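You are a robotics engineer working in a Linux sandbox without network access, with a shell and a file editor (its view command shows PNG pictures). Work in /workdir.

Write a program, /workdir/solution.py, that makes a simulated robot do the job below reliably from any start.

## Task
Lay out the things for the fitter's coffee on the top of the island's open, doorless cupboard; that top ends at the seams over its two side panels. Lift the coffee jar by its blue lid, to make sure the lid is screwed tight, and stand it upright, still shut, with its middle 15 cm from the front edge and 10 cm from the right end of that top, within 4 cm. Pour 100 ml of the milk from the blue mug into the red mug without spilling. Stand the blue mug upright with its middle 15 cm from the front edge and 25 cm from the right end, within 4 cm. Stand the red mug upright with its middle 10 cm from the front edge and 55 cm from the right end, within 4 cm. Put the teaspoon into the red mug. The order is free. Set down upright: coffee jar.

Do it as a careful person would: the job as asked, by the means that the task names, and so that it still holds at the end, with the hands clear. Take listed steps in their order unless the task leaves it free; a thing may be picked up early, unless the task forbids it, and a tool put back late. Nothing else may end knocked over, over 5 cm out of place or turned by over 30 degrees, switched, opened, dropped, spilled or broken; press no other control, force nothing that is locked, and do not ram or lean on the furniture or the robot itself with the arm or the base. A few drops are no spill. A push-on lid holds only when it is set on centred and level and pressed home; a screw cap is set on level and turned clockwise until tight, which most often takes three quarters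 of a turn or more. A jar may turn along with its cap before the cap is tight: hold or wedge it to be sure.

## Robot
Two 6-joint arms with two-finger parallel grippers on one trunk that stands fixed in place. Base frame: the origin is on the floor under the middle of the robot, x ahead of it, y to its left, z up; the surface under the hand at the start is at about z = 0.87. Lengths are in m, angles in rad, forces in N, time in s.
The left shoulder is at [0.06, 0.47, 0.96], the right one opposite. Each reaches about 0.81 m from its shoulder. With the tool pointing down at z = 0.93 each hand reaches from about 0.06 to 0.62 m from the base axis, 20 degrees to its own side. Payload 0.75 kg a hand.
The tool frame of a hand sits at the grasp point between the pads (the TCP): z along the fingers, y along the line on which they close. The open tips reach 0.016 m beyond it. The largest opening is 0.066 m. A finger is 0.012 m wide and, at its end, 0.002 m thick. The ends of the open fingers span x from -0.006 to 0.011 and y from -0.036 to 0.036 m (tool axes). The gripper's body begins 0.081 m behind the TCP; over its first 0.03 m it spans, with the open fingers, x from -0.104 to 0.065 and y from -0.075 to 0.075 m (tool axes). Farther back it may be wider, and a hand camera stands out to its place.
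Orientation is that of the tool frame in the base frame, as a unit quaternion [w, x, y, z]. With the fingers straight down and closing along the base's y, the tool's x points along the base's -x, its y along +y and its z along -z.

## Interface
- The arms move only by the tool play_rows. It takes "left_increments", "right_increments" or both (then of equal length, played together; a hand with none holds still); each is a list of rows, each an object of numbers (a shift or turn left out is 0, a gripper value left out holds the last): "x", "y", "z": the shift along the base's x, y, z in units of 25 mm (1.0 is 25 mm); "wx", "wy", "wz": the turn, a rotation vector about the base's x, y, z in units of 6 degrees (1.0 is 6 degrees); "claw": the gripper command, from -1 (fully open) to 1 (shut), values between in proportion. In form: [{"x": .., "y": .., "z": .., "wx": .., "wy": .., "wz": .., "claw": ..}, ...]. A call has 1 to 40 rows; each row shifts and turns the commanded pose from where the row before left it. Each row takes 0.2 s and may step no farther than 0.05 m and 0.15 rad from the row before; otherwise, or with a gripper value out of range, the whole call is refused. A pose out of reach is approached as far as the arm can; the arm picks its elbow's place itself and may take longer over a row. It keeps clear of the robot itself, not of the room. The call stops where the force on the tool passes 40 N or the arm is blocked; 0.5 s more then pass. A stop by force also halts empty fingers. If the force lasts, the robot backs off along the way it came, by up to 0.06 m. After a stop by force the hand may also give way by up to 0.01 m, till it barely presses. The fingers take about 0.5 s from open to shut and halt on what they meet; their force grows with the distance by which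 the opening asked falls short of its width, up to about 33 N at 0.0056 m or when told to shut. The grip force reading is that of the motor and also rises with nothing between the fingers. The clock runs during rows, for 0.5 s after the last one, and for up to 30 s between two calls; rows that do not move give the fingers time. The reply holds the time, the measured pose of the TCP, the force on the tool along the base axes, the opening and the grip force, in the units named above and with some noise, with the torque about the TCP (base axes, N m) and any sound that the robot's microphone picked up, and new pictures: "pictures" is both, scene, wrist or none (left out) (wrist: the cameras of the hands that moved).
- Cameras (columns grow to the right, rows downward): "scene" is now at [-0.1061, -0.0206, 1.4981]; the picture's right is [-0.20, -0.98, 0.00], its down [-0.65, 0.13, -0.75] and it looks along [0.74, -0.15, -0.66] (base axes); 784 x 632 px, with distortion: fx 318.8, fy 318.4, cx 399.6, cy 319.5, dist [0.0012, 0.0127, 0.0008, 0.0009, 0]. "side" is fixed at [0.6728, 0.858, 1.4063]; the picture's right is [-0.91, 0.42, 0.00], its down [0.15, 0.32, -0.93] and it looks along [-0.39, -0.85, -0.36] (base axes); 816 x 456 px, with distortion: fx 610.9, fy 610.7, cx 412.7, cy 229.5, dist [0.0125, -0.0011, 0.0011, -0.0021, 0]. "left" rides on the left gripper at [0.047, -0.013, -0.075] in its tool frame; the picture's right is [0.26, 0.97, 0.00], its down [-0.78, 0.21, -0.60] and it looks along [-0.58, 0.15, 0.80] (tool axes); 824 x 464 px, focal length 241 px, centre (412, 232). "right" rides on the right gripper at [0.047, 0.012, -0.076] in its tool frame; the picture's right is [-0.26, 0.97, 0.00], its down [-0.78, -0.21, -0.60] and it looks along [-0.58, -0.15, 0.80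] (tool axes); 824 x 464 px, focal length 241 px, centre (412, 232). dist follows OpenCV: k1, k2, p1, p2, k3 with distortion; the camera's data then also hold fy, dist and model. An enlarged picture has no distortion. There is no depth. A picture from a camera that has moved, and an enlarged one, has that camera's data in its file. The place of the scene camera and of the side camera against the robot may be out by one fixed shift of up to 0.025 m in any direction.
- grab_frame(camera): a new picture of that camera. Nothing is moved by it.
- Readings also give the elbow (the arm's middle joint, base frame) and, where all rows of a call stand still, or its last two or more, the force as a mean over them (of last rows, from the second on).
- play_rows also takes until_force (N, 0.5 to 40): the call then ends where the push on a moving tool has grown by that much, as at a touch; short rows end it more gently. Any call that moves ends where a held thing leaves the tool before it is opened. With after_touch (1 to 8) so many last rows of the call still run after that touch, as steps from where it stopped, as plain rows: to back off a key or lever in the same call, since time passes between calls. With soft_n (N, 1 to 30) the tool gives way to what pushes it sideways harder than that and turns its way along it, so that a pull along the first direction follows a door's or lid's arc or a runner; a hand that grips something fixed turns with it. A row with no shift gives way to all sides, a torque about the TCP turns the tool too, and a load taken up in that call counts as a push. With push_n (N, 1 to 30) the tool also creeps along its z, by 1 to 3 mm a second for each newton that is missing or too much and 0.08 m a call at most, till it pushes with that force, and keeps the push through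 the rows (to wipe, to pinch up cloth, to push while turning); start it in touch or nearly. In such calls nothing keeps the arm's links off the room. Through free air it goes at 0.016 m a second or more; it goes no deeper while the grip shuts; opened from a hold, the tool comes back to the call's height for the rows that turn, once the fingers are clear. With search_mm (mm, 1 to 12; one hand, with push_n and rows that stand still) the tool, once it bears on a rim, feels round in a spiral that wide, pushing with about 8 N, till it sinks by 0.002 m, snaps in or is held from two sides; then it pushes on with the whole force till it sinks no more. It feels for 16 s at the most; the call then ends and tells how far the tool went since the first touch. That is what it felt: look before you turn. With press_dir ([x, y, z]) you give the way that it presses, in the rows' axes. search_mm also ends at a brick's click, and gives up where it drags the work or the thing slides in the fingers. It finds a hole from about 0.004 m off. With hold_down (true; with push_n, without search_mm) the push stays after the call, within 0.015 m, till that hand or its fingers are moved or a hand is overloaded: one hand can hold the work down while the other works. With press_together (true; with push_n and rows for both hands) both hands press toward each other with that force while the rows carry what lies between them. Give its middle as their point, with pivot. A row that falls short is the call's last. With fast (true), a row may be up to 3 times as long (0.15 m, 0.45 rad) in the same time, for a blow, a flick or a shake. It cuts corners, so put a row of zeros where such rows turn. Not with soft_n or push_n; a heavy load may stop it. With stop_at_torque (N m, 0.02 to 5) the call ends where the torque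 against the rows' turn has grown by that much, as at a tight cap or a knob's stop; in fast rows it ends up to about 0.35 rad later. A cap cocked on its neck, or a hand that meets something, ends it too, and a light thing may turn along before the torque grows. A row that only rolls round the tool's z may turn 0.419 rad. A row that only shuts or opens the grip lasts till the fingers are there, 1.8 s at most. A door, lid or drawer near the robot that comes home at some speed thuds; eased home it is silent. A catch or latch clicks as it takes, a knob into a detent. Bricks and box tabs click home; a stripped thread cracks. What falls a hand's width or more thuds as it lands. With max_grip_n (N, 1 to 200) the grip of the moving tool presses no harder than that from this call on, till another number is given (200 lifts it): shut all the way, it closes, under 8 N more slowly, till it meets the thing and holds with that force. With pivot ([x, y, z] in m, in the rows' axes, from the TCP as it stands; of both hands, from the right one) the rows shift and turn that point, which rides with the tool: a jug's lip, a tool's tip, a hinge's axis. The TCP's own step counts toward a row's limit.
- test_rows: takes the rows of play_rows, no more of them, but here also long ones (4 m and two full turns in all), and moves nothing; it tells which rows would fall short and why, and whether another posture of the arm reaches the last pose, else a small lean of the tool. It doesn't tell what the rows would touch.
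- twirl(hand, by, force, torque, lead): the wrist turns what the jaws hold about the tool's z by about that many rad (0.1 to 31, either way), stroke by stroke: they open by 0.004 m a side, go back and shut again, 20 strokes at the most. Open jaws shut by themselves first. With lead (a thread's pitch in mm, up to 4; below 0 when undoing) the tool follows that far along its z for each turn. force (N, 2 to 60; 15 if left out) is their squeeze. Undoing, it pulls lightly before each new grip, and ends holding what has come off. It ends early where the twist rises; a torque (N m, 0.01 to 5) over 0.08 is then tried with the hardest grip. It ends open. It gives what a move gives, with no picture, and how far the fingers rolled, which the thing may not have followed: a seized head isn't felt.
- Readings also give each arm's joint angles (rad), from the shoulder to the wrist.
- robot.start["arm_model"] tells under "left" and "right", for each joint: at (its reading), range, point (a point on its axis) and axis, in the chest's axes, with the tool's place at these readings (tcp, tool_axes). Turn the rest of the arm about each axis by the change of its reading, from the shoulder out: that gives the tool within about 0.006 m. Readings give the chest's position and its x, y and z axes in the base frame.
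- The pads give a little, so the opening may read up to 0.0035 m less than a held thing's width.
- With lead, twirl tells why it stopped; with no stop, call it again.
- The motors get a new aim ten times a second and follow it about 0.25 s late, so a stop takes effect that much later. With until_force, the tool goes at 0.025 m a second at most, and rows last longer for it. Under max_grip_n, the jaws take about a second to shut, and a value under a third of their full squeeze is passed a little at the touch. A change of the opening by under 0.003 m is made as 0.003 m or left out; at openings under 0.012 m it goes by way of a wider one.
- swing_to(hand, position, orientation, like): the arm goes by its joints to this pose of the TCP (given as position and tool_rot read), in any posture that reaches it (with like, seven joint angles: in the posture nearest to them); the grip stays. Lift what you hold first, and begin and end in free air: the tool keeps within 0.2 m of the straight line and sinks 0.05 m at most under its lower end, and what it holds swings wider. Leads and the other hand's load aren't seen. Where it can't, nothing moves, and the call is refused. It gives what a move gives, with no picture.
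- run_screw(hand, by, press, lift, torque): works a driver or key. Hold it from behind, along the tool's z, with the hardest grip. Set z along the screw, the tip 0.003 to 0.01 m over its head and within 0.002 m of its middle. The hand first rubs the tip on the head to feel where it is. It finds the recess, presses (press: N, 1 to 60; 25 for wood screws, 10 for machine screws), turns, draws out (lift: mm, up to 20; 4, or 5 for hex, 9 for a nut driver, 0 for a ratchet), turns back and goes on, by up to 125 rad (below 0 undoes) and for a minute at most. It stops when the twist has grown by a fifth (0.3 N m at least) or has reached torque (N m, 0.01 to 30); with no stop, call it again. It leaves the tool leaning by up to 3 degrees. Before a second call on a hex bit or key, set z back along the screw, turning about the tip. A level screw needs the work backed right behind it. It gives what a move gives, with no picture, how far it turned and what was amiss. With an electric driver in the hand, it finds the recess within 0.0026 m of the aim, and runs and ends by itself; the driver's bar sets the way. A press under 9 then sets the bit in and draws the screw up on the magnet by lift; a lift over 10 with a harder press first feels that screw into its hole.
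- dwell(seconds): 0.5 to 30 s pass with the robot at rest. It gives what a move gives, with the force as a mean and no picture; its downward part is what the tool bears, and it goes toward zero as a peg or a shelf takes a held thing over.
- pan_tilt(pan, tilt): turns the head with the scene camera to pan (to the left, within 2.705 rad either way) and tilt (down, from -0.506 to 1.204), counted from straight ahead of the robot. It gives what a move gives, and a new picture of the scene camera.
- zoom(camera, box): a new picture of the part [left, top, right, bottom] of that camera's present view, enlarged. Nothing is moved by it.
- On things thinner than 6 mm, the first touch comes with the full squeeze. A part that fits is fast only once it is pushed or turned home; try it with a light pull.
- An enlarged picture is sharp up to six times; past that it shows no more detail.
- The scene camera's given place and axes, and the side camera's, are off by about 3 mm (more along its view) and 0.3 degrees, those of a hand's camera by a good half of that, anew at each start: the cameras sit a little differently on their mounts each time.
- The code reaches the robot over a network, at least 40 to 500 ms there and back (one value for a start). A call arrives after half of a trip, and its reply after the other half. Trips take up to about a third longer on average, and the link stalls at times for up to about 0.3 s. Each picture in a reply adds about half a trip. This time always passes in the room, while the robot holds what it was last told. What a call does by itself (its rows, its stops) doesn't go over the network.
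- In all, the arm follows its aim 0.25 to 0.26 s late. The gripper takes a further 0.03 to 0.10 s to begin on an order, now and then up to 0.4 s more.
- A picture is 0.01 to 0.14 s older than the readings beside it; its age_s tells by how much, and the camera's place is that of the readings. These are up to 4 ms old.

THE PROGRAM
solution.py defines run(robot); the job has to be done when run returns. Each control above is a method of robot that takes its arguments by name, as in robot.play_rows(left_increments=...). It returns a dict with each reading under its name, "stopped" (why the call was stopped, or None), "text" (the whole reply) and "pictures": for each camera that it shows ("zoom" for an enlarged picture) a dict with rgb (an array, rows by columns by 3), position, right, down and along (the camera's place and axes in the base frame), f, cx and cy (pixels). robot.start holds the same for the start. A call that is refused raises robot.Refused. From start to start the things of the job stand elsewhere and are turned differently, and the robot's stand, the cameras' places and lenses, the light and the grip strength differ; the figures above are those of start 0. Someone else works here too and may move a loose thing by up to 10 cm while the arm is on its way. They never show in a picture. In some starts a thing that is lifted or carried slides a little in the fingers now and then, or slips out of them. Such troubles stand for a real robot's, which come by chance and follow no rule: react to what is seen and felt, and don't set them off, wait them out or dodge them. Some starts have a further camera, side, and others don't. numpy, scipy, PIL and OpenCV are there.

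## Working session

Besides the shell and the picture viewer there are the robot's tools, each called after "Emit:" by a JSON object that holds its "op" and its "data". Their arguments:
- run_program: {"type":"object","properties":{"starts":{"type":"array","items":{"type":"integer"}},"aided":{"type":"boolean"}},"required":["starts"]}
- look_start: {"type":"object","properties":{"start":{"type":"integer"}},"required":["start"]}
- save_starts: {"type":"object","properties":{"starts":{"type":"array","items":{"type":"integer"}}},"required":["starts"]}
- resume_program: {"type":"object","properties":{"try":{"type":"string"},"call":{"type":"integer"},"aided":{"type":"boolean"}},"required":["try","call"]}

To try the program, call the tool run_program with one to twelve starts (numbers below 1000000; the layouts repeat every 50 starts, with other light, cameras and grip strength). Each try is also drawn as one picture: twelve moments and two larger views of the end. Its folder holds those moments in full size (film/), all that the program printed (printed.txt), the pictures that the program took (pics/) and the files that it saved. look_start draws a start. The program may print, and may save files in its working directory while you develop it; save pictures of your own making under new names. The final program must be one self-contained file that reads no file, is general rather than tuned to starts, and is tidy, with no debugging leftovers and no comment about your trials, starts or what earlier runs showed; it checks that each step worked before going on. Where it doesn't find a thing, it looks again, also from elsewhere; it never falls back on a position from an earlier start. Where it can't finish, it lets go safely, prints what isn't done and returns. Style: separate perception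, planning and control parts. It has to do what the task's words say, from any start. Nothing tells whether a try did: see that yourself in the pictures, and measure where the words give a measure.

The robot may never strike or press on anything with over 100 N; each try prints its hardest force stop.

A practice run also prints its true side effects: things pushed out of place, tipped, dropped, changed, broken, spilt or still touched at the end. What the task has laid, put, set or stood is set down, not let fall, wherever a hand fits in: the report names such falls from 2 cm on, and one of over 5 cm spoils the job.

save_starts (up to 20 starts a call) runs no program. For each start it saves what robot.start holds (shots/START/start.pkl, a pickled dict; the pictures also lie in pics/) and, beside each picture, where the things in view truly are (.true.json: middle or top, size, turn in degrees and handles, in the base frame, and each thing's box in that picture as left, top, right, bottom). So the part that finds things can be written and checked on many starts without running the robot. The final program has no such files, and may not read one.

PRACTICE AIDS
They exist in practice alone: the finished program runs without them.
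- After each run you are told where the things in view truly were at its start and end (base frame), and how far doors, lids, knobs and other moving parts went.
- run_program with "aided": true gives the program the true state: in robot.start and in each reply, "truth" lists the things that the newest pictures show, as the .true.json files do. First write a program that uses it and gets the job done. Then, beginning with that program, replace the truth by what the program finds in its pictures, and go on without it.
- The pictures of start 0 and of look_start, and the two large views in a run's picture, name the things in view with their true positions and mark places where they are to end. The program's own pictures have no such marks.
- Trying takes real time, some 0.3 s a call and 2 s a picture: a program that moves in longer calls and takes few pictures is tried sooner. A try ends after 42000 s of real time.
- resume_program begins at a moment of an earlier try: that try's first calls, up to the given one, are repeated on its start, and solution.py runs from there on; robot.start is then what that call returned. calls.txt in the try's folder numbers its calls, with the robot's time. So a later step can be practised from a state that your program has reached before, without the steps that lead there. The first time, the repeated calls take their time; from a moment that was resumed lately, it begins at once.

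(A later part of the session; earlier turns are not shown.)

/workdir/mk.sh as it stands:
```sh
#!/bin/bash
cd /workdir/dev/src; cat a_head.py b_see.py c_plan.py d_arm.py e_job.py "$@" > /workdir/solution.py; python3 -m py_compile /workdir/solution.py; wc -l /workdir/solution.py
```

```bash
cd /workdir; grep -n "slipped out" runs/043_start325/log.txt | head -3; awk '/PLAN.*Pour/{f=1} f{print; n++} n>28{exit}' runs/043_start325/log.txt | cut -c1-260; ls -d runs/*start*25 runs/*start*75; cat runs/043_start325/calls.txt | sed -n 85,125p | tr '\n' ';'
```

```text
64:[133 t248] PRINT While pouring the milk: the blue mug slipped out of the fingers.
99:[259 t571] PRINT While putting the spoon into the red mug: the teaspoon slipped out of the fingers.
109:[290 t644] PRINT While putting the spoon into the red mug: the teaspoon slipped out of the fingers.
[121 t224] PLAN left blue mug Pour lean 0 az 125 end 70.0
[124 t232]  sight blue 0.98 off [-2.4 17.9  2.1] slant [-1.7  2.4  0. ] head 120
[128 t238]  sight blue 0.97 off [-2.1 17.7  2.2] slant [-1.8  2.4  0. ] head 120
[130 t243]  shut w 4.6 shift [ 0.5  0.3 -1. ]
[132 t245]  hold 0.82 w 4.6 moved [ 0.7 -1.3  1. ] [ 0.1  0.1 -0. ]
[132 t245]   path z [ 37  87 119 126 148 129] tilt [ 0  0  5 21 37 43]
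[133 t248] STOPPED stopped in row 7 (left hand): the held thing left the tool; the commanded pose i [[0.447, 0.197, 1.071], [0.268, -0.505, 1.165]]
[133 t248] PRINT While pouring the milk: the blue mug slipped out of the fingers.
[133 t248] RECOVER [('blue mug', True, 0.0), (None, False, 0.066)] fit 0.82
[136 t254]   move left [-1.5  2.3 -5.4]
[150 t292] survey coffee[148  99]0 red[107 551]165 teaspoon[ 72 212]-63
[150 t292] PRINT While pouring the milk: the blue mug can't be found.
[150 t292] RECOVER [(None, False, 0.066), (None, False, 0.066)] fit 0.00
[163 t326] survey coffee[148  99]0 red[107 552]165 teaspoon[ 72 211]-63
[163 t326] PRINT While standing the blue mug in its place: the blue mug can't be found.
[163 t326] RECOVER [(None, False, 0.066), (None, False, 0.066)] fit 0.00
[176 t359] survey coffee[148  99]0 red[107 551]165 teaspoon[ 73 210]-63
[176 t359] PRINT While pouring the milk: the blue mug can't be found.
[176 t359] RECOVER [(None, False, 0.066), (None, False, 0.066)] fit 0.00
[189 t392] survey coffee[148  99]0 red[107 551]165 teaspoon[ 72 211]-64
[189 t392] PRINT While standing the blue mug in its place: the blue mug can't be found.
[189 t392] RECOVER [(None, False, 0.066), (None, False, 0.066)] fit 0.00
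[202 t425] survey coffee[148  99]0 red[107 551]165 teaspoon[ 73 211]-64
[202 t425] PRINT While pouring the milk: the blue mug can't be found.
[202 t425] RECOVER [(None, False, 0.066), (None, False, 0.066)] fit 0.00
[215 t459] survey coffee[148  99]0 red[107 551]165 teaspoon[ 72 211]-64
[215 t459] PRINT While standing the blue mug in its place: the blue mug can't be found.
[215 t459] RECOVER [(None, False, 0.066), (None, False, 0.066)] fit 0.00
[228 t492] survey coffee[148  99]0 red[107 551]165 teaspoon[ 73 210]-63
runs/034_start25
runs/036_start125
runs/038_start175
runs/043_start325
85 150.4 s play_rows;86 156.7 s play_rows;87 157.1 s zoom;88 165.5 s play_rows;89 165.9 s zoom;90 168.0 s zoom;91 170.4 s play_rows;92 171.5 s play_rows;93 171.8 s zoom;94 173.6 s play_rows;95 174.7 s play_rows;96 176.1 s play_rows;97 178.0 s play_rows;98 179.3 s play_rows;99 180.5 s play_rows;100 181.6 s play_rows;101 182.7 s play_rows;102 183.7 s play_rows;103 184.8 s play_rows;104 186.4 s play_rows;105 188.3 s play_rows;106 194.0 s play_rows;107 194.4 s zoom;108 196.7 s play_rows;109 198.6 s play_rows;110 199.9 s play_rows;111 200.9 s play_rows;112 202.0 s play_rows;113 203.7 s play_rows;114 205.9 s play_rows;115 212.8 s play_rows;116 213.2 s zoom;117 215.2 s zoom;118 219.5 s play_rows;119 219.9 s zoom;120 224.3 s play_rows;121 224.7 s zoom;122 231.6 s play_rows;123 232.0 s zoom;124 233.9 s zoom;125 235.9 s play_rows;
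```

View /workdir/runs/043_start325/film.png

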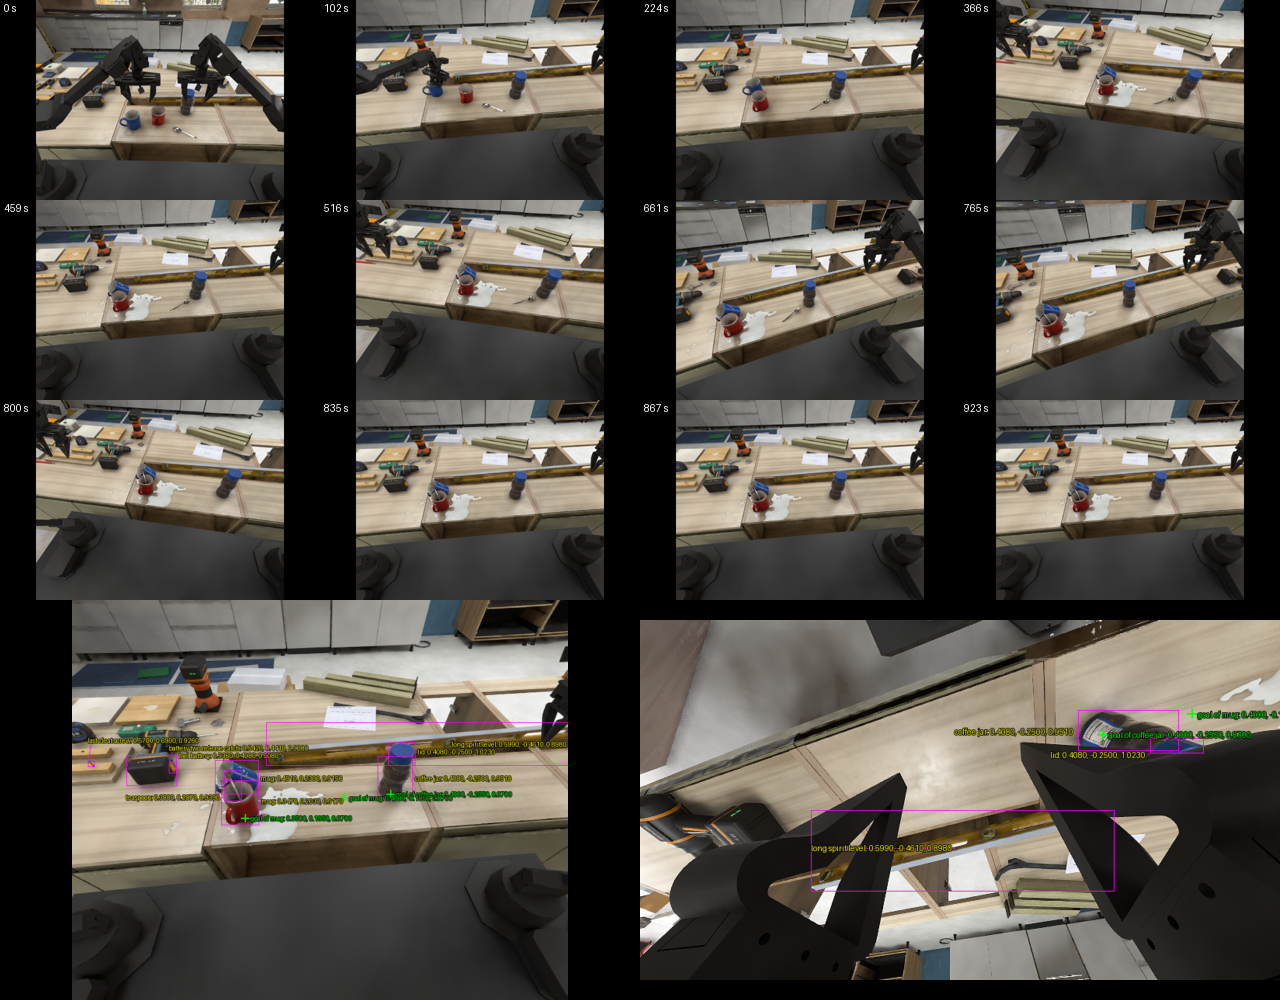

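```bash
cd /workdir; for r in 036_start125 034_start25 038_start175; do echo == $r; awk '/PLAN.*Pour/{f=1} f{print; n++} n>11{exit}' runs/$r/log.txt | cut -c1-220; done; echo; grep -h "left the tool" runs/*/log.txt | wc -l; grep "slipped out" runs/*/log.txt | sed 's/log.txt:.*PRINT//' | cut -c1-170
```

```text
== 036_start125
[133 t201] PLAN left blue mug Pour lean 0 az 125 end 70.0
[136 t208]  sight blue 0.96 off [ 1.1 -9.9  2.7] slant [-2.   2.3  0. ] head 120
[138 t211]  sight blue 0.96 off [  0.9 -10.2   2.5] slant [-2.   2.1  0. ] head 120
[140 t215]  shut w 4.0 shift [ 0.4  0.  -1.4]
[142 t216]  hold 0.80 w 4.0 moved [ 0.6 -1.9 -1.7] [-0.7  0.1  0. ]
[142 t216]   path z [ 34  84 120 138 174 159] tilt [ 0  0  5 21 37 42]
[143 t221] STOPPED stopped in row 18 (left hand): the held thing left the tool; the commanded pose  [[0.348, 0.132, 1.079], [0.27, -0.506, 1.164]]
[143 t221] PRINT While pouring the milk: the blue mug slipped out of the fingers.
[143 t221] RECOVER [('blue mug', True, 0.0), (None, False, 0.066)] fit 0.80
[146 t226]   move left [ 0.3  0.3 -6.6]
[160 t257] survey coffee[147  99]0 teaspoon[ 63 234]-63
[160 t257] PRINT While pouring the milk: a thing can't be found.
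== 034_start25
[125 t197] PLAN left blue mug Pour lean 0 az 125 end 70.0
[128 t204]  sight blue 0.98 off [ 8.6 -7.9  2.4] slant [-1.5  2.2  0. ] head 120
[132 t208]  sight blue 0.97 off [ 8.1 -8.7  2.4] slant [-1.8  2.1  0. ] head 120
[134 t213]  shut w 4.6 shift [ 0.4 -0.2 -0.4]
[136 t214]  hold 0.79 w 4.6 moved [ 0.8 -1.5  0.3] [-0.3 -0.4  0. ]
[136 t214]   path z [ 40 100 120 133 159] tilt [ 0  0  9 25 40]
[138 t218]  hold 0.80 w 4.6 moved [-0.   0.  -0.1] [-0.1 -0.1  0. ]
[140 t218]  locate True 0.61 off [18.9 -3.5  2. ] slant [-2.3  1.7  0.6] tilt 39.8
[144 t223]  locate True 0.62 off [19.  -3.6 -0.2] slant [-2.5  1.7  0.5] tilt 40.2
[144 t223]   path z [115 115 117 121 125 130 134 134 134] tilt [42 48 53 59 65 71 75 75 75]
[146 t229]  FULL want 75.1 read 75.8 seen 76.0 q 0.65 d [-7.2 -1.6 -2.8] [76, 0]
[146 t229]   path z [129 118 115 118] tilt [70 55 40 34]
== 038_start175
[117 t214] PLAN left blue mug Pour lean 0 az -70 end 70.0
[120 t224]  sight blue 0.91 off [10.1  9.7  2.4] slant [-2.   1.5  0. ] head 115
[122 t228]  sight blue 0.94 off [9.8 9.  2.3] slant [-2.1  1.4  0. ] head 115
[125 t234]  shut w 5.0 shift [-0.3 -0.6  1.4]
[127 t236]  hold 0.83 w 5.0 moved [ 0.1 -0.7  0.9] [ 0.7 -0.3 -0. ]
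[127 t236]   path z [ 38  98 120 124 128 132 136 140 145 151 159] tilt [ 1  5  7 10 13 18 22 27 31 36 40]
[129 t244]  hold 0.81 w 5.0 moved [-0.  -0.  -0.1] [ 0.1 -0.   0. ]
[131 t244]  locate True 0.66 off [17.5  7.8  6.5] slant [-1.8  1.2  0. ] tilt 40.8
[134 t249]  locate True 0.65 off [18.1  7.2  4.9] slant [-1.8  1.3  0. ] tilt 40.7
[134 t249]   path z [115 115 118 121 126 131 135 135 135] tilt [42 48 54 60 65 71 75 75 75]
[136 t256]  FULL want 75.6 read 75.8 seen 75.7 q 0.64 d [-7.4 -2.4 -1.5] [75, 0]
[136 t256]   path z [130 118 115 118] tilt [70 55 40 34]

37
runs/021_start14/ While pouring the milk: the blue mug slipped out of the fingers.
runs/021_start2/ While standing the red mug in its place: the blue mug slipped out of the fingers.
runs/021_start2/ While putting the spoon into the red mug: the teaspoon slipped out of the fingers.
runs/021_start9/ While pouring the milk: the blue mug slipped out of the fingers.
runs/022_start2/ While putting the spoon into the red mug: the teaspoon slipped out of the fingers.
runs/022_start2/ While putting the spoon into the red mug: the teaspoon slipped out of the fingers.
runs/022_start2/ While putting the spoon into the red mug: the teaspoon slipped out of the fingers.
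runs/022_start2/ While putting the spoon into the red mug: the teaspoon slipped out of the fingers.
runs/025_start11/ Giving up: the blue mug slipped out of the fingers.
runs/025_start9/ While putting the spoon into the red mug: the teaspoon slipped out of the fingers.
runs/026_start9/ While pouring the milk: the blue mug slipped out of the fingers.
runs/026_start9/ While pouring the milk: the blue mug slipped out of the fingers.
runs/027_start5/ While freeing the left arm: the teaspoon slipped out of the fingers.
runs/029_start14/ While lifting the jar and standing it in its place: the coffee jar slipped out of the fingers.
runs/031_start66/ While laying the spoon ready: the teaspoon slipped out of the fingers.
runs/032_start66/ While lifting the jar and standing it in its place: the coffee jar slipped out of the fingers.
runs/034_start22/ While lifting the jar and standing it in its place: the coffee jar slipped out of the fingers.
runs/036_start113/ While laying the spoon ready: the teaspoon slipped out of the fingers.
runs/036_start125/ While pouring the milk: the blue mug slipped out of the fingers.
runs/039_start168/ While lifting the jar and standing it in its place: the coffee jar slipped out of the fingers.
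runs/039_start168/ While putting the spoon into the red mug: the teaspoon slipped out of the fingers.
runs/039_start168/ While putting the spoon into the red mug: the teaspoon slipped out of the fingers.
runs/039_start205/ While laying the spoon ready: the teaspoon slipped out of the fingers.
runs/039_start223/ While lifting the jar and standing it in its place: the coffee jar slipped out of the fingers.
runs/043_start325/ While pouring the milk: the blue mug slipped out of the fingers.
runs/043_start325/ While putting the spoon into the red mug: the teaspoon slipped out of the fingers.
runs/043_start325/ While putting the spoon into the red mug: the teaspoon slipped out of the fingers.
runs/043_start328/ While laying the spoon ready: the teaspoon slipped out of the fingers.
runs/043_start335/ While lifting the jar and standing it in its place: the coffee jar slipped out of the fingers.
```

```bash
cd /workdir; sed -n 1,330p dev/src/c_plan.py
```

```text
# ======================================================================================
# Planning
# ======================================================================================

UPPER_ARM, FOREARM, HAND = np.array([0.06, 0, 0.3]), 0.3, 0.2
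LONGEST_STRETCH = 0.592  # from shoulder to wrist; a straight arm jams
TOOL_AT_REST = np.array([[0, 0, 1], [0, 1, 0], [-1, 0, 0.0]])
DOWN = np.diag([-1.0, 1, -1])
HEAD = np.array([-0.1, 0, 1.5])
FINGERTIP = np.array([0.0032, 0, 0.016])
# Joints: turn, shoulder, elbow, roll, pitch, twist. The least pitch keeps the wrist bent.
JOINT_LOW = np.array([-2.0, -1.7, 0.0, -2.6, 0.28, -2.98])
JOINT_HIGH = np.array([2.0, 1.2, 2.95, 2.6, 2.15, 2.98])
OPENING = {JAR: 0.066, BLUE: 0.033, RED: 0.033, SPOON: 0.033}
LIFT = 0.02
HANDLES_AWAY = {BLUE: deg(-70), RED: deg(120)}  # headings at which they are least in the way
PINCH_DEPTH = 0.04  # of the fingertips under a mug's rim; the milk stands lower


@dataclass(frozen=True)
class Margins:
    stretch: float  # the farthest that the wrist may be from the shoulder
    gap: float      # the least room round the hand and what it holds
    joint: float


ROOMY, TIGHT = Margins(0.580, 0.012, 0.08), Margins(0.589, 0.006, 0.0)


class Limb:
    """An arm's kinematics, and how its readings differ from what the scene camera sees."""

    def __init__(self, side):
        self.side = side
        self.shoulder = np.array([0.06, 0.47 if side == "left" else -0.47, 0.96])
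        self.rest = pose(self.shoulder * (1, 1.08, 1) + (0.21, 0, 0.20), DOWN)
        self.offset, self.slant = np.zeros(3), np.eye(3)
        self.usual_error, self.sighted = (self.offset, self.slant), False  # with the hand empty
        self.failures = []  # the names and grips with which it has had trouble

    def as_read(self, true):
        return pose(place(true) + self.offset, self.slant @ axes_of(true))

    def as_true(self, read):
        return pose(place(read) - self.offset, self.slant.T @ axes_of(read))

    def learn(self, read, true):
        self.offset, self.slant = place(read) - place(true), axes_of(read) @ axes_of(true).T

    def assume_usual_error(self):
        self.offset, self.slant = self.usual_error

    def distance(self, points):
        return norm((points + self.offset - self.shoulder)[..., :2])

    def forward(self, q):
        """The elbow's place and the tool's pose, as read."""
        q = np.moveaxis(q, -1, 0)
        upper = about(Z, q[0]) @ about(Y, q[1])
        fore = upper @ about(Y, q[2] - np.pi / 2)
        hand = fore @ about(X, q[3]) @ about(Y, q[4]) @ about(X, q[5])
        elbow = self.shoulder + upper @ UPPER_ARM
        return elbow, pose(elbow + FOREARM * fore[..., 0] + HAND * hand[..., 0], hand @ TOOL_AT_REST)

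    def inverse(self, read):
        """The joint angles, and the wrist's distance from the shoulder."""
        wrist = place(read) - HAND * read[..., :3, 2] - self.shoulder
        upper, crank, stretch = norm(UPPER_ARM), np.arctan2(UPPER_ARM[0], UPPER_ARM[2]), norm(wrist)
        bend = np.arccos(np.clip((stretch ** 2 - upper ** 2 - FOREARM ** 2) / (2 * upper * FOREARM), -1, 1))
        turn = np.arctan2(wrist[..., 1], wrist[..., 0])
        shoulder = (np.arctan2(norm(wrist[..., :2]), wrist[..., 2]) - crank
                    - np.arctan2(FOREARM * np.sin(bend), upper + FOREARM * np.cos(bend)))
        fore = about(Z, turn) @ about(Y, shoulder + bend + crank - np.pi / 2)
        m = np.swapaxes(fore, -1, -2) @ axes_of(read) @ TOOL_AT_REST.T
        return np.stack([turn, shoulder, bend + crank, np.arctan2(m[..., 1, 0], -m[..., 2, 0]),
                         np.arccos(np.clip(m[..., 0, 0], -1, 1)),
                         np.arctan2(m[..., 0, 1], m[..., 0, 2])], -1), stretch

    def joints(self, tools):
        return self.inverse(self.as_read(tools))[0]

    def drawn_into_reach(self, tools):
        read = self.as_read(tools)
        wrist = place(read) - HAND * read[..., :3, 2] - self.shoulder
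        return shifted(tools, unit(wrist) * np.minimum(LONGEST_STRETCH - norm(wrist), 0)[..., None])

    def strain(self, tools, margins):
        """0 for an easy pose, more near the arm's limits, infinite beyond them."""
        q, stretch = self.inverse(self.as_read(tools))
        room = np.minimum(q - JOINT_LOW, JOINT_HIGH - q).min(-1)
        cost = np.maximum(stretch - 0.555, 0) / 0.03 + np.maximum(0.25 - room, 0) / 0.25
        return np.where((stretch <= margins.stretch) & (room >= margins.joint), cost, np.inf)

    def leaned_into_reach(self, tool):
        outward = place(tool) - self.shoulder
        leaned = turned(tool, about(unit(np.cross(outward, Z)), deg(np.arange(0, 46, 2.0))), place(tool))
        return leaned[np.argmin(10 * np.minimum(self.strain(leaned, ROOMY), 9) + 2.0 * np.arange(len(leaned)))]

    def overlooking(self, point, back, height):
        """The tool above a point and short of it, with its camera turned toward it."""
        outward = unit((point - self.shoulder) * (1, 1, 0))
        axes = about(Z, np.arctan2(outward[1], outward[0])) @ DOWN
        return self.leaned_into_reach(pose(point + height * Z - back * outward, axes))

    def joint_path(self, start, end):
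        first, last = self.joints(start), self.joints(end)
        count = int(max(abs(last - first).max() / 0.1, norm(place(end) - place(start)) / 0.02)) + 1
        return self.as_true(self.forward(np.linspace(first, last, count + 1)[1:])[1])


# ---- Room ----------------------------------------------------------------------------
# Whatever moves is a set of balls (x, y, z, radius), whatever stands a set of posts.

def balls(points, radius):
    points = np.reshape(points, (-1, 3))
    return np.c_[points, np.full(len(points), radius)]


def finger_balls(opening):
    return np.array([[x, side * (opening / 2 + out), z, radius] for side in (-1, 1) for x, out, z, radius in (
        (0.003, 0.001, 0.010, 0.006), (0, 0.008, -0.015, 0.016), (0, 0.012, -0.04, 0.021), (0, 0.012, -0.065, 0.024))])


def thing_balls(name):
    if name == SPOON:
        return np.array([[x, 0, 0.007, radius] for x, radius, _ in KINDS[SPOON].posts])
    around = deg(np.arange(0, 360, 22.5))
    rings = [circle(0.036, h, around) for h in (0.004, 0.05, 0.091)] + [circle(0.018, 0.004, around[::2])]
    return np.vstack([balls(rings[:3], 0.004), balls(rings[3], 0.004)] + [balls(HANDLE, 0.007)] * (name in MUGS))


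HAND_BALLS = np.vstack([balls(grid((-0.092, -0.045, 0.005, 0.053), (-0.063, -0.02, 0.02, 0.063), -0.093), 0.012),
                        balls(grid((-0.084, 0.045), (-0.03, 0.03), -0.135), 0.02),
                        [[0.047, 0, -0.08, 0.026], [0, 0, -0.15, 0.055], [0, 0, -HAND, 0.055]]])


def placed_balls(poses, local):
    centres = carried(poses, local[:, :3])
    return np.concatenate([centres, np.broadcast_to(local[:, 3:], centres.shape[:-1] + (1,))], -1)


def gap_to_things(spheres, things):
    gap = np.full(spheres.shape[:-2], 1.0)
    for name, p in things.items():
        for x, radius, height in KINDS[name].posts:
            beside = norm(spheres[..., :2] - carried(p, x * X)[:2]) - radius
            above = spheres[..., 2] - TABLE - height
            outside = np.hypot(np.maximum(beside, 0), np.maximum(above, 0))
            gap = np.minimum(gap, (outside + np.minimum(np.maximum(beside, above), 0) - spheres[..., 3]).min(-1))
    return gap


def gap_to_clutter(spheres, world):
    """The fitter's tools lie behind the top and on the worktop to its left."""
    x, y, z = np.moveaxis(world.on_top(spheres[..., :3]), -1, 0)
    behind = np.maximum(TOP_DEPTH + 0.035 - x, z - 0.06)
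    to_the_left = np.maximum(np.maximum(0.2 - x, TOP_WIDTH + 0.09 - y), z - 0.09)
    return (np.minimum(behind, to_the_left) - spheres[..., 3]).min(-1)


@dataclass
class Hand:
    """A hand that holds the named thing, is about to take it or has just let go of it, or is free."""
    limb: Limb
    name: str = None
    grip: np.ndarray = None  # the tool's pose in the thing's frame
    holding: bool = False

    def thing_at(self, tools):
        return tools @ np.linalg.inv(self.grip)

    def parts(self, tools):
        """The balls of the arm and the hand's body, and those of the fingers and their load."""
        elbow = self.limb.forward(self.limb.joints(tools))[0] - self.limb.offset
        wrist = place(tools) - HAND * tools[..., :3, 2]
        forearm = np.stack([wrist + share * (elbow - wrist) for share in (0.2, 0.4, 0.6, 0.8)], -2)
        forearm = np.concatenate([forearm, np.full(forearm.shape[:-1] + (1,), 0.045)], -1)
        opening = 0.01 if self.holding and self.name != JAR else OPENING.get(self.name, 0.066)
        front = [placed_balls(tools, finger_balls(opening))]
        if self.holding:
            front.append(placed_balls(self.thing_at(tools), thing_balls(self.name)))
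        return np.concatenate([placed_balls(tools, HAND_BALLS), forearm], -2), np.concatenate(front, -2)

    def gap(self, tools, world):
        body, front = self.parts(tools)
        others = world.without(self.name).things
        return np.min([gap_to_things(body, others if self.holding else world.things),
                       gap_to_things(front, others), (body[..., 2] - body[..., 3] - TABLE).min(-1),
                       gap_to_clutter(body, world), gap_to_clutter(front, world)], 0)

    def room_along(self, path, world, margins):
        """The gaps along a path that is in reach and clear, else None; it may keep the gap that it starts with."""
        if not np.isfinite(self.limb.strain(path[1:], margins)).all():
            return None
        if abs(np.diff(self.limb.joints(path), axis=0)).max() > 0.6:
            return None
        gaps = self.gap(path, world)
        return gaps if gaps.min() >= min(margins.gap, gaps[0] - 0.001) else None

    def can_follow(self, path, world, margins):
        return self.room_along(path, world, margins) is not None

    def sweeps(self, path):
        return np.concatenate(self.parts(path), -2).reshape(-1, 4)


def travel_path(limb, start, end, rise, drop):
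    """Straight up from the start, across by the joints, and straight down to the end."""
    high_start, high_end = (limb.leaned_into_reach(shifted(p, by * Z)) if by else p
                            for p, by in ((start, rise), (end, drop)))
    return np.concatenate([start[None], line(start, high_start), limb.joint_path(high_start, high_end),
                           line(high_end, end)])


def low_tilt(hand, path):
    """How far a held mug is tilted while it is near the top; infinite if a load tips or sinks on the way."""
    if not hand.holding:
        return 0.0
    things = hand.thing_at(path)
    lowest = carried(things, thing_balls(hand.name)[:, :3])[..., 2].min(1)
    tilts = tilt_of(things) * (hand.name != SPOON)
    if tilts.max() > max(deg(42), tilts[[0, -1]].max() + deg(3)) or lowest.min() < lowest[[0, -1]].min() - 0.005:
        return np.inf
    return np.max(tilts * (lowest < TABLE + 0.065))


def plan_travel(hand, start, end, world, margins):
    """The lowest way that is level and gives things a wide berth, else the one that comes nearest to that."""
    best, least, berth = None, np.inf, 0.022 if hand.holding and hand.name != SPOON else 0.04
    for rise, drop in sorted(itertools.product((0, 0.03, 0.06, 0.1, 0.14), repeat=2), key=sum):
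        path = travel_path(hand.limb, start, end, rise, drop)
        lack = 0.04 * low_tilt(hand, path)
        gaps = hand.room_along(path, world, margins) if lack < least else None
        if gaps is not None:
            wanted = np.minimum(*(gaps[k] + 0.25 * norm(place(path) - place(path[k])) for k in (0, -1)))
            lack = max(lack, (np.minimum(wanted, berth) - gaps).max())
            if lack < least - 0.003:
                best, least = path, lack
            if least < 0.005:
                break
    return best


# ---- Grips ---------------------------------------------------------------------------

def tool_with_tips_at(point, closing, lean):
    """The tool closing along that level direction, leaned about it from straight down."""
    along = about(closing, lean) @ -Z
    axes = np.c_[np.cross(closing, along), closing, along]
    return pose(point - axes @ FINGERTIP, axes)


@functools.lru_cache(None)
def grips_of(name, to_tip):
    """Tool poses in the frame of a thing that is to be tipped or only moved, and what each costs."""
    grips = []
    if name == JAR:
        for azimuth, lean in itertools.product(range(0, 360, 15), (9, 20, 32)):
            tips = (LID_FOOT + 0.006) * Z + 0.003 * np.sin(deg(lean)) * about(Z, deg(azimuth)) @ X
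            grips.append((tool_with_tips_at(tips, about(Z, deg(azimuth)) @ Y, -deg(lean)), (lean / 25) ** 2))
    elif name == SPOON:
        tips = SPOON_PINCH - 0.0055 * Z if to_tip else SPOON_ARCH - 0.007 * Z
        grips = [(tool_with_tips_at(tips, Y, deg(lean)), (lean / 30) ** 2) for lean in range(-45, 46, 15)]
    else:
        # The fingers pinch the wall, well away from the handle; so is the lip across from them.
        azimuths = range(60, 121, 15) if to_tip else range(60, 181, 15)
        leans = (0, -10, 10) if to_tip else (0, -10, 10, -20, 20, -28, 28, -35, 35)
        for azimuth, sense, side, lean in itertools.product(azimuths, (1, -1), (1, -1), leans):
            outward = about(Z, deg(sense * azimuth)) @ X
            depth = PINCH_DEPTH - 0.0003 * abs(lean)
            along = about(side * outward, deg(lean)) @ -Z
            tips = (MUG_RADIUS - MUG_WALL / 2 - 0.0004) * outward + MUG_HEIGHT * Z + depth * along * (0.6, 0.6, 1)
            grips.append((tool_with_tips_at(tips, side * outward, deg(lean)),
                          abs(lean) / 12 + 0.3 * (azimuth > 120) + 0.3 * (azimuth < 75)))
    return np.array([g for g, _ in grips]), np.array([c for _, c in grips])


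def backed_off(name, tools, more=0.0):
    """Where the fingers are just clear of the thing, or that much farther off."""
    if name == JAR:
        return shifted(tools, (0.035 + more) * Z)
    return shifted(tools, -((0.04 if name == SPOON else PINCH_DEPTH + 0.013) + more) * tools[..., :3, 2])


def hover_pose(hand, tool):
    """Where the hand's camera has a good view of the thing."""
    return hand.limb.leaned_into_reach(backed_off(hand.name, tool, 0.05 if hand.name == SPOON else 0.033))


def stop_cost(hand, tools, world, margins):
    """What it costs to take or leave a thing with the tool at these poses."""
    stages = (tools, backed_off(hand.name, tools), shifted(tools, LIFT * Z))
    cost = np.max([hand.limb.strain(stage, margins) for stage in stages], 0)
    able = np.isfinite(cost)
    if able.any():
        gap = np.min([replace(hand, holding=False).gap(stage[able], world) for stage in stages[:2]], 0)
        cost[able] += np.where(gap < margins.gap, np.inf, np.maximum(0.035 - gap, 0) / 0.02)
    return cost


def near_edge(spoons, world):
    """Whether a finger that closes along the top, at the end of the spoon's handle, might catch on the edge."""
    fingers = carried(spoons, SPOON_PINCH + np.outer((0.5, -0.5), OPENING[SPOON] * Y))
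    return world.on_top(fingers)[..., 0].min(-1) < 0.012


def picks(limb, name, world, to_tip):
    """The ways to take a thing, cheapest first."""
    if name == SPOON and to_tip and near_edge(world.things[SPOON], world):
        return []
    grips, costs = grips_of(name, to_tip)
    costs = costs + stop_cost(Hand(limb, name), world.things[name] @ grips, world, ROOMY)
    for failed, grip in limb.failures:
        costs += 1.5 * (failed == name) * (norm(turn_between(grips, grip)) < deg(14 if name == SPOON else 35))
    if name == RED and STANDING in world.things:
        pinches = place(np.linalg.inv(world.things[STANDING]) @ world.things[RED] @ grips)
        costs[abs(np.arctan2(pinches[:, 1], pinches[:, 0])) < deg(75)] = np.inf
    return [(costs[i], Hand(limb, name, grips[i], True)) for i in np.argsort(costs) if np.isfinite(costs[i])]


def plan_approach(hand, world, margins):
    """From rest to the hovering pose, if the way on to the thing is clear too."""
    tool = world.things[hand.name] @ hand.grip
    hover = hover_pose(hand, tool)
    if not replace(hand, holding=False).can_follow(line(hover, backed_off(hand.name, tool), 0.01), world, TIGHT):
        return None
    return plan_travel(Hand(hand.limb), hand.limb.as_true(hand.limb.rest), hover, world, margins)


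# ---- Errands: what a hand is to do with the thing that it has taken ---------------------
```

```bash
cd /workdir; for d in runs/043_*; do echo $d $(grep "GAUGE\|FULL" $d/log.txt | sed -E 's/.*GAUGE all ([0-9]+)\S* blue ([0-9]+)\S* red ([0-9]+)\S*/G\1,\2,\3/; s/.*FULL want (\S+) read \S+ seen (\S+).*\] (\[.*\])/want\1 true\3/' | tr '\n' ' '); done; for r in 36 309 320 313; do echo == $r; grep -B7 "PRINT.*\(missed the\|bowl can\)" runs/043_start$r/log.txt | cut -c1-170; done
```

```text
runs/043_start303 G156,156,0 want73.4 true[73, 0] G156,52,103
runs/043_start306 G162,162,0 want72.2 true[71, 0] G162,64,98
runs/043_start309 G151,151,0 want74.5 true[74, 0] G151,51,100
runs/043_start313 G150,150,0 want74.7 true[76, 0] G150,44,105
runs/043_start316 G158,158,0 want72.9 true[71, 0] G158,65,93
runs/043_start320 G149,149,0 want74.9 true[75, 0] G149,49,100
runs/043_start325 G132,132,0
runs/043_start328 G149,149,0 want74.9 true[76, 0] G149,44,105
runs/043_start335 G162,162,0 want72.1 true[73, 0] G162,59,103
runs/043_start338 G137,137,0 want77.7 true[76, 0] G137,43,94
runs/043_start36 G153,153,0 want73.9 true[75, 0] G153,51,102
runs/043_start39 G140,140,0 want77.1 true[77, 0] G140,37,102
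== 36
[91 t138]  touch exp 11.9 went 16.2 calls 5
[96 t150] survey teaspoon[ 80 234]-160 coffee[146  94]0 blue[ 62 329]-175 red[ 86 547]30
[96 t150] PLAN right teaspoon Put lean 30 az 180 end [228. 450.]
[99 t159]  sight teaspoon 0.55 off [-0.4 10.8  3.3] slant [-0.3  0.   0. ] head -158
[101 t162]  sight teaspoon 0.54 off [-0.7 10.7  3.3] slant [-0.3  0.   0. ] head -159
[109 t172]  touch exp 13.4 went 16.7 calls 5
[112 t175]  shut w 0.0 shift [0.5 0.2 3.4]
[112 t175] PRINT While laying the spoon ready: the fingers missed the teaspoon or have it askew.
== 309
[134 t250]  touch exp 8.0 went 4.9 calls 3
[139 t260] survey teaspoon[ 37 312]-98 coffee[145  97]0 red[ 86 542]60 blue[144 258]-90
[139 t260] PLAN left teaspoon Dip lean 15 az 180 end [ 0. 74.]
[142 t269]  sight teaspoon 0.74 off [ -3.9 -11.1   1. ] slant [ 1.1 -0.3 -0. ] head -96
[144 t274]  sight teaspoon 0.67 off [ -3.4 -12.    1. ] slant [ 1.1 -0.3 -0. ] head -96
[150 t282]  touch exp 17.6 went 16.3 calls 3
[151 t284]  shut w 0.0 shift [-0.3  1.   0.5]
[151 t284] PRINT While putting the spoon into the red mug: the fingers missed the teaspoon or have it askew.
== 320
[203 t388] survey coffee[145  97]0 red[100 544]135 teaspoon[128 475]25 blue[139 254]-45
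[203 t388] PLAN left teaspoon Dip lean 30 az 180 end [270.  74.]
[206 t397]  sight teaspoon 0.63 off [-26.4   0.8   1.9] slant [-1.   1.4 -0. ] head 26
[210 t406]   move left [-2.6 -0.3 -2.6] [ 1.3  0.6 -1.7] [ 1.1  1.5 -1.7] [-1.1  0.5 -1.1]
[211 t406]  sight teaspoon 0.52 off [-28.6  -0.6   1.9] slant [-1.   1.4 -0. ] head 27
[217 t415]  touch exp 10.4 went 11.7 calls 4
[218 t416]  shut w 1.6 shift [-0.2  1.2  0. ]
[218 t416] PRINT While putting the spoon into the red mug: the fingers missed the teaspoon or have it askew.
--
[237 t455]  shut w 8.3 shift [-0.6  0.7  0. ]
[238 t457]  hold 0.64 w 8.0 moved [0. 0. 0.] [0. 0. 0.]
[238 t457]   path z [ 33  86 138 150 157 187 239 231] tilt [ 0  0  0 12 31 49 68 74]
[239 t463]  hold 0.64 w 8.0 moved [0. 0. 0.] [0. 0. 0.]
[242 t464]  sight red 0.30 off [-18.4  -2.2   5.1] slant [-1.   1.4 -0. ] head 135
[245 t467]  sight red 0.35 off [-18.2  -2.1   5.7] slant [-0.9  1.4 -0. ] head 135
[249 t471]  HELD fit 0.13 swing [ 0.1  3.  -2. ] tilt 77 true 74
[249 t471] PRINT While putting the spoon into the red mug: the spoon's bowl can't be seen under the fingers.
== 313
[239 t483]  shut w 8.0 shift [ 2.5 -2.7 -0.3]
[240 t485]  hold 0.73 w 8.0 moved [0. 0. 0.] [0. 0. 0.]
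[240 t485]   path z [ 42  87 105 125 149 179 216 201] tilt [ 0  5 19 33 47 59 70 74]
[241 t490]  hold 0.73 w 8.0 moved [0. 0. 0.] [0. 0. 0.]
[244 t493]  sight red 0.35 off [-15.9   6.2  -0.5] slant [ 0.1  1.2 -0.1] head 120
[246 t495]  sight red 0.35 off [-16.    6.3  -1.1] slant [ 0.3  1.2 -0.1] head 120
[249 t498]  HELD fit 0.18 swing [ 0.5 28.5 -2. ] tilt 103 true 74
[249 t498] PRINT While putting the spoon into the red mug: the spoon's bowl can't be seen under the fingers.
```

```bash
cd /workdir; ./mk.sh; md5sum solution.py; cp solution.py dev/solution_044.py; python3 -m py_compile solution.py && echo ok; awk 'length>120' solution.py | wc -l; grep -n -i "truth\|debug\|open(\|pickle\|imread\|imwrite" solution.py; python3 -m pyflakes solution.py 2>/dev/null; ls -d runs/*_start407 runs/*_start431 2>/dev/null
```

```text
2217 /workdir/solution.py
7516130e148e5468c97d639e3fa9f482  solution.py
ok
0
```

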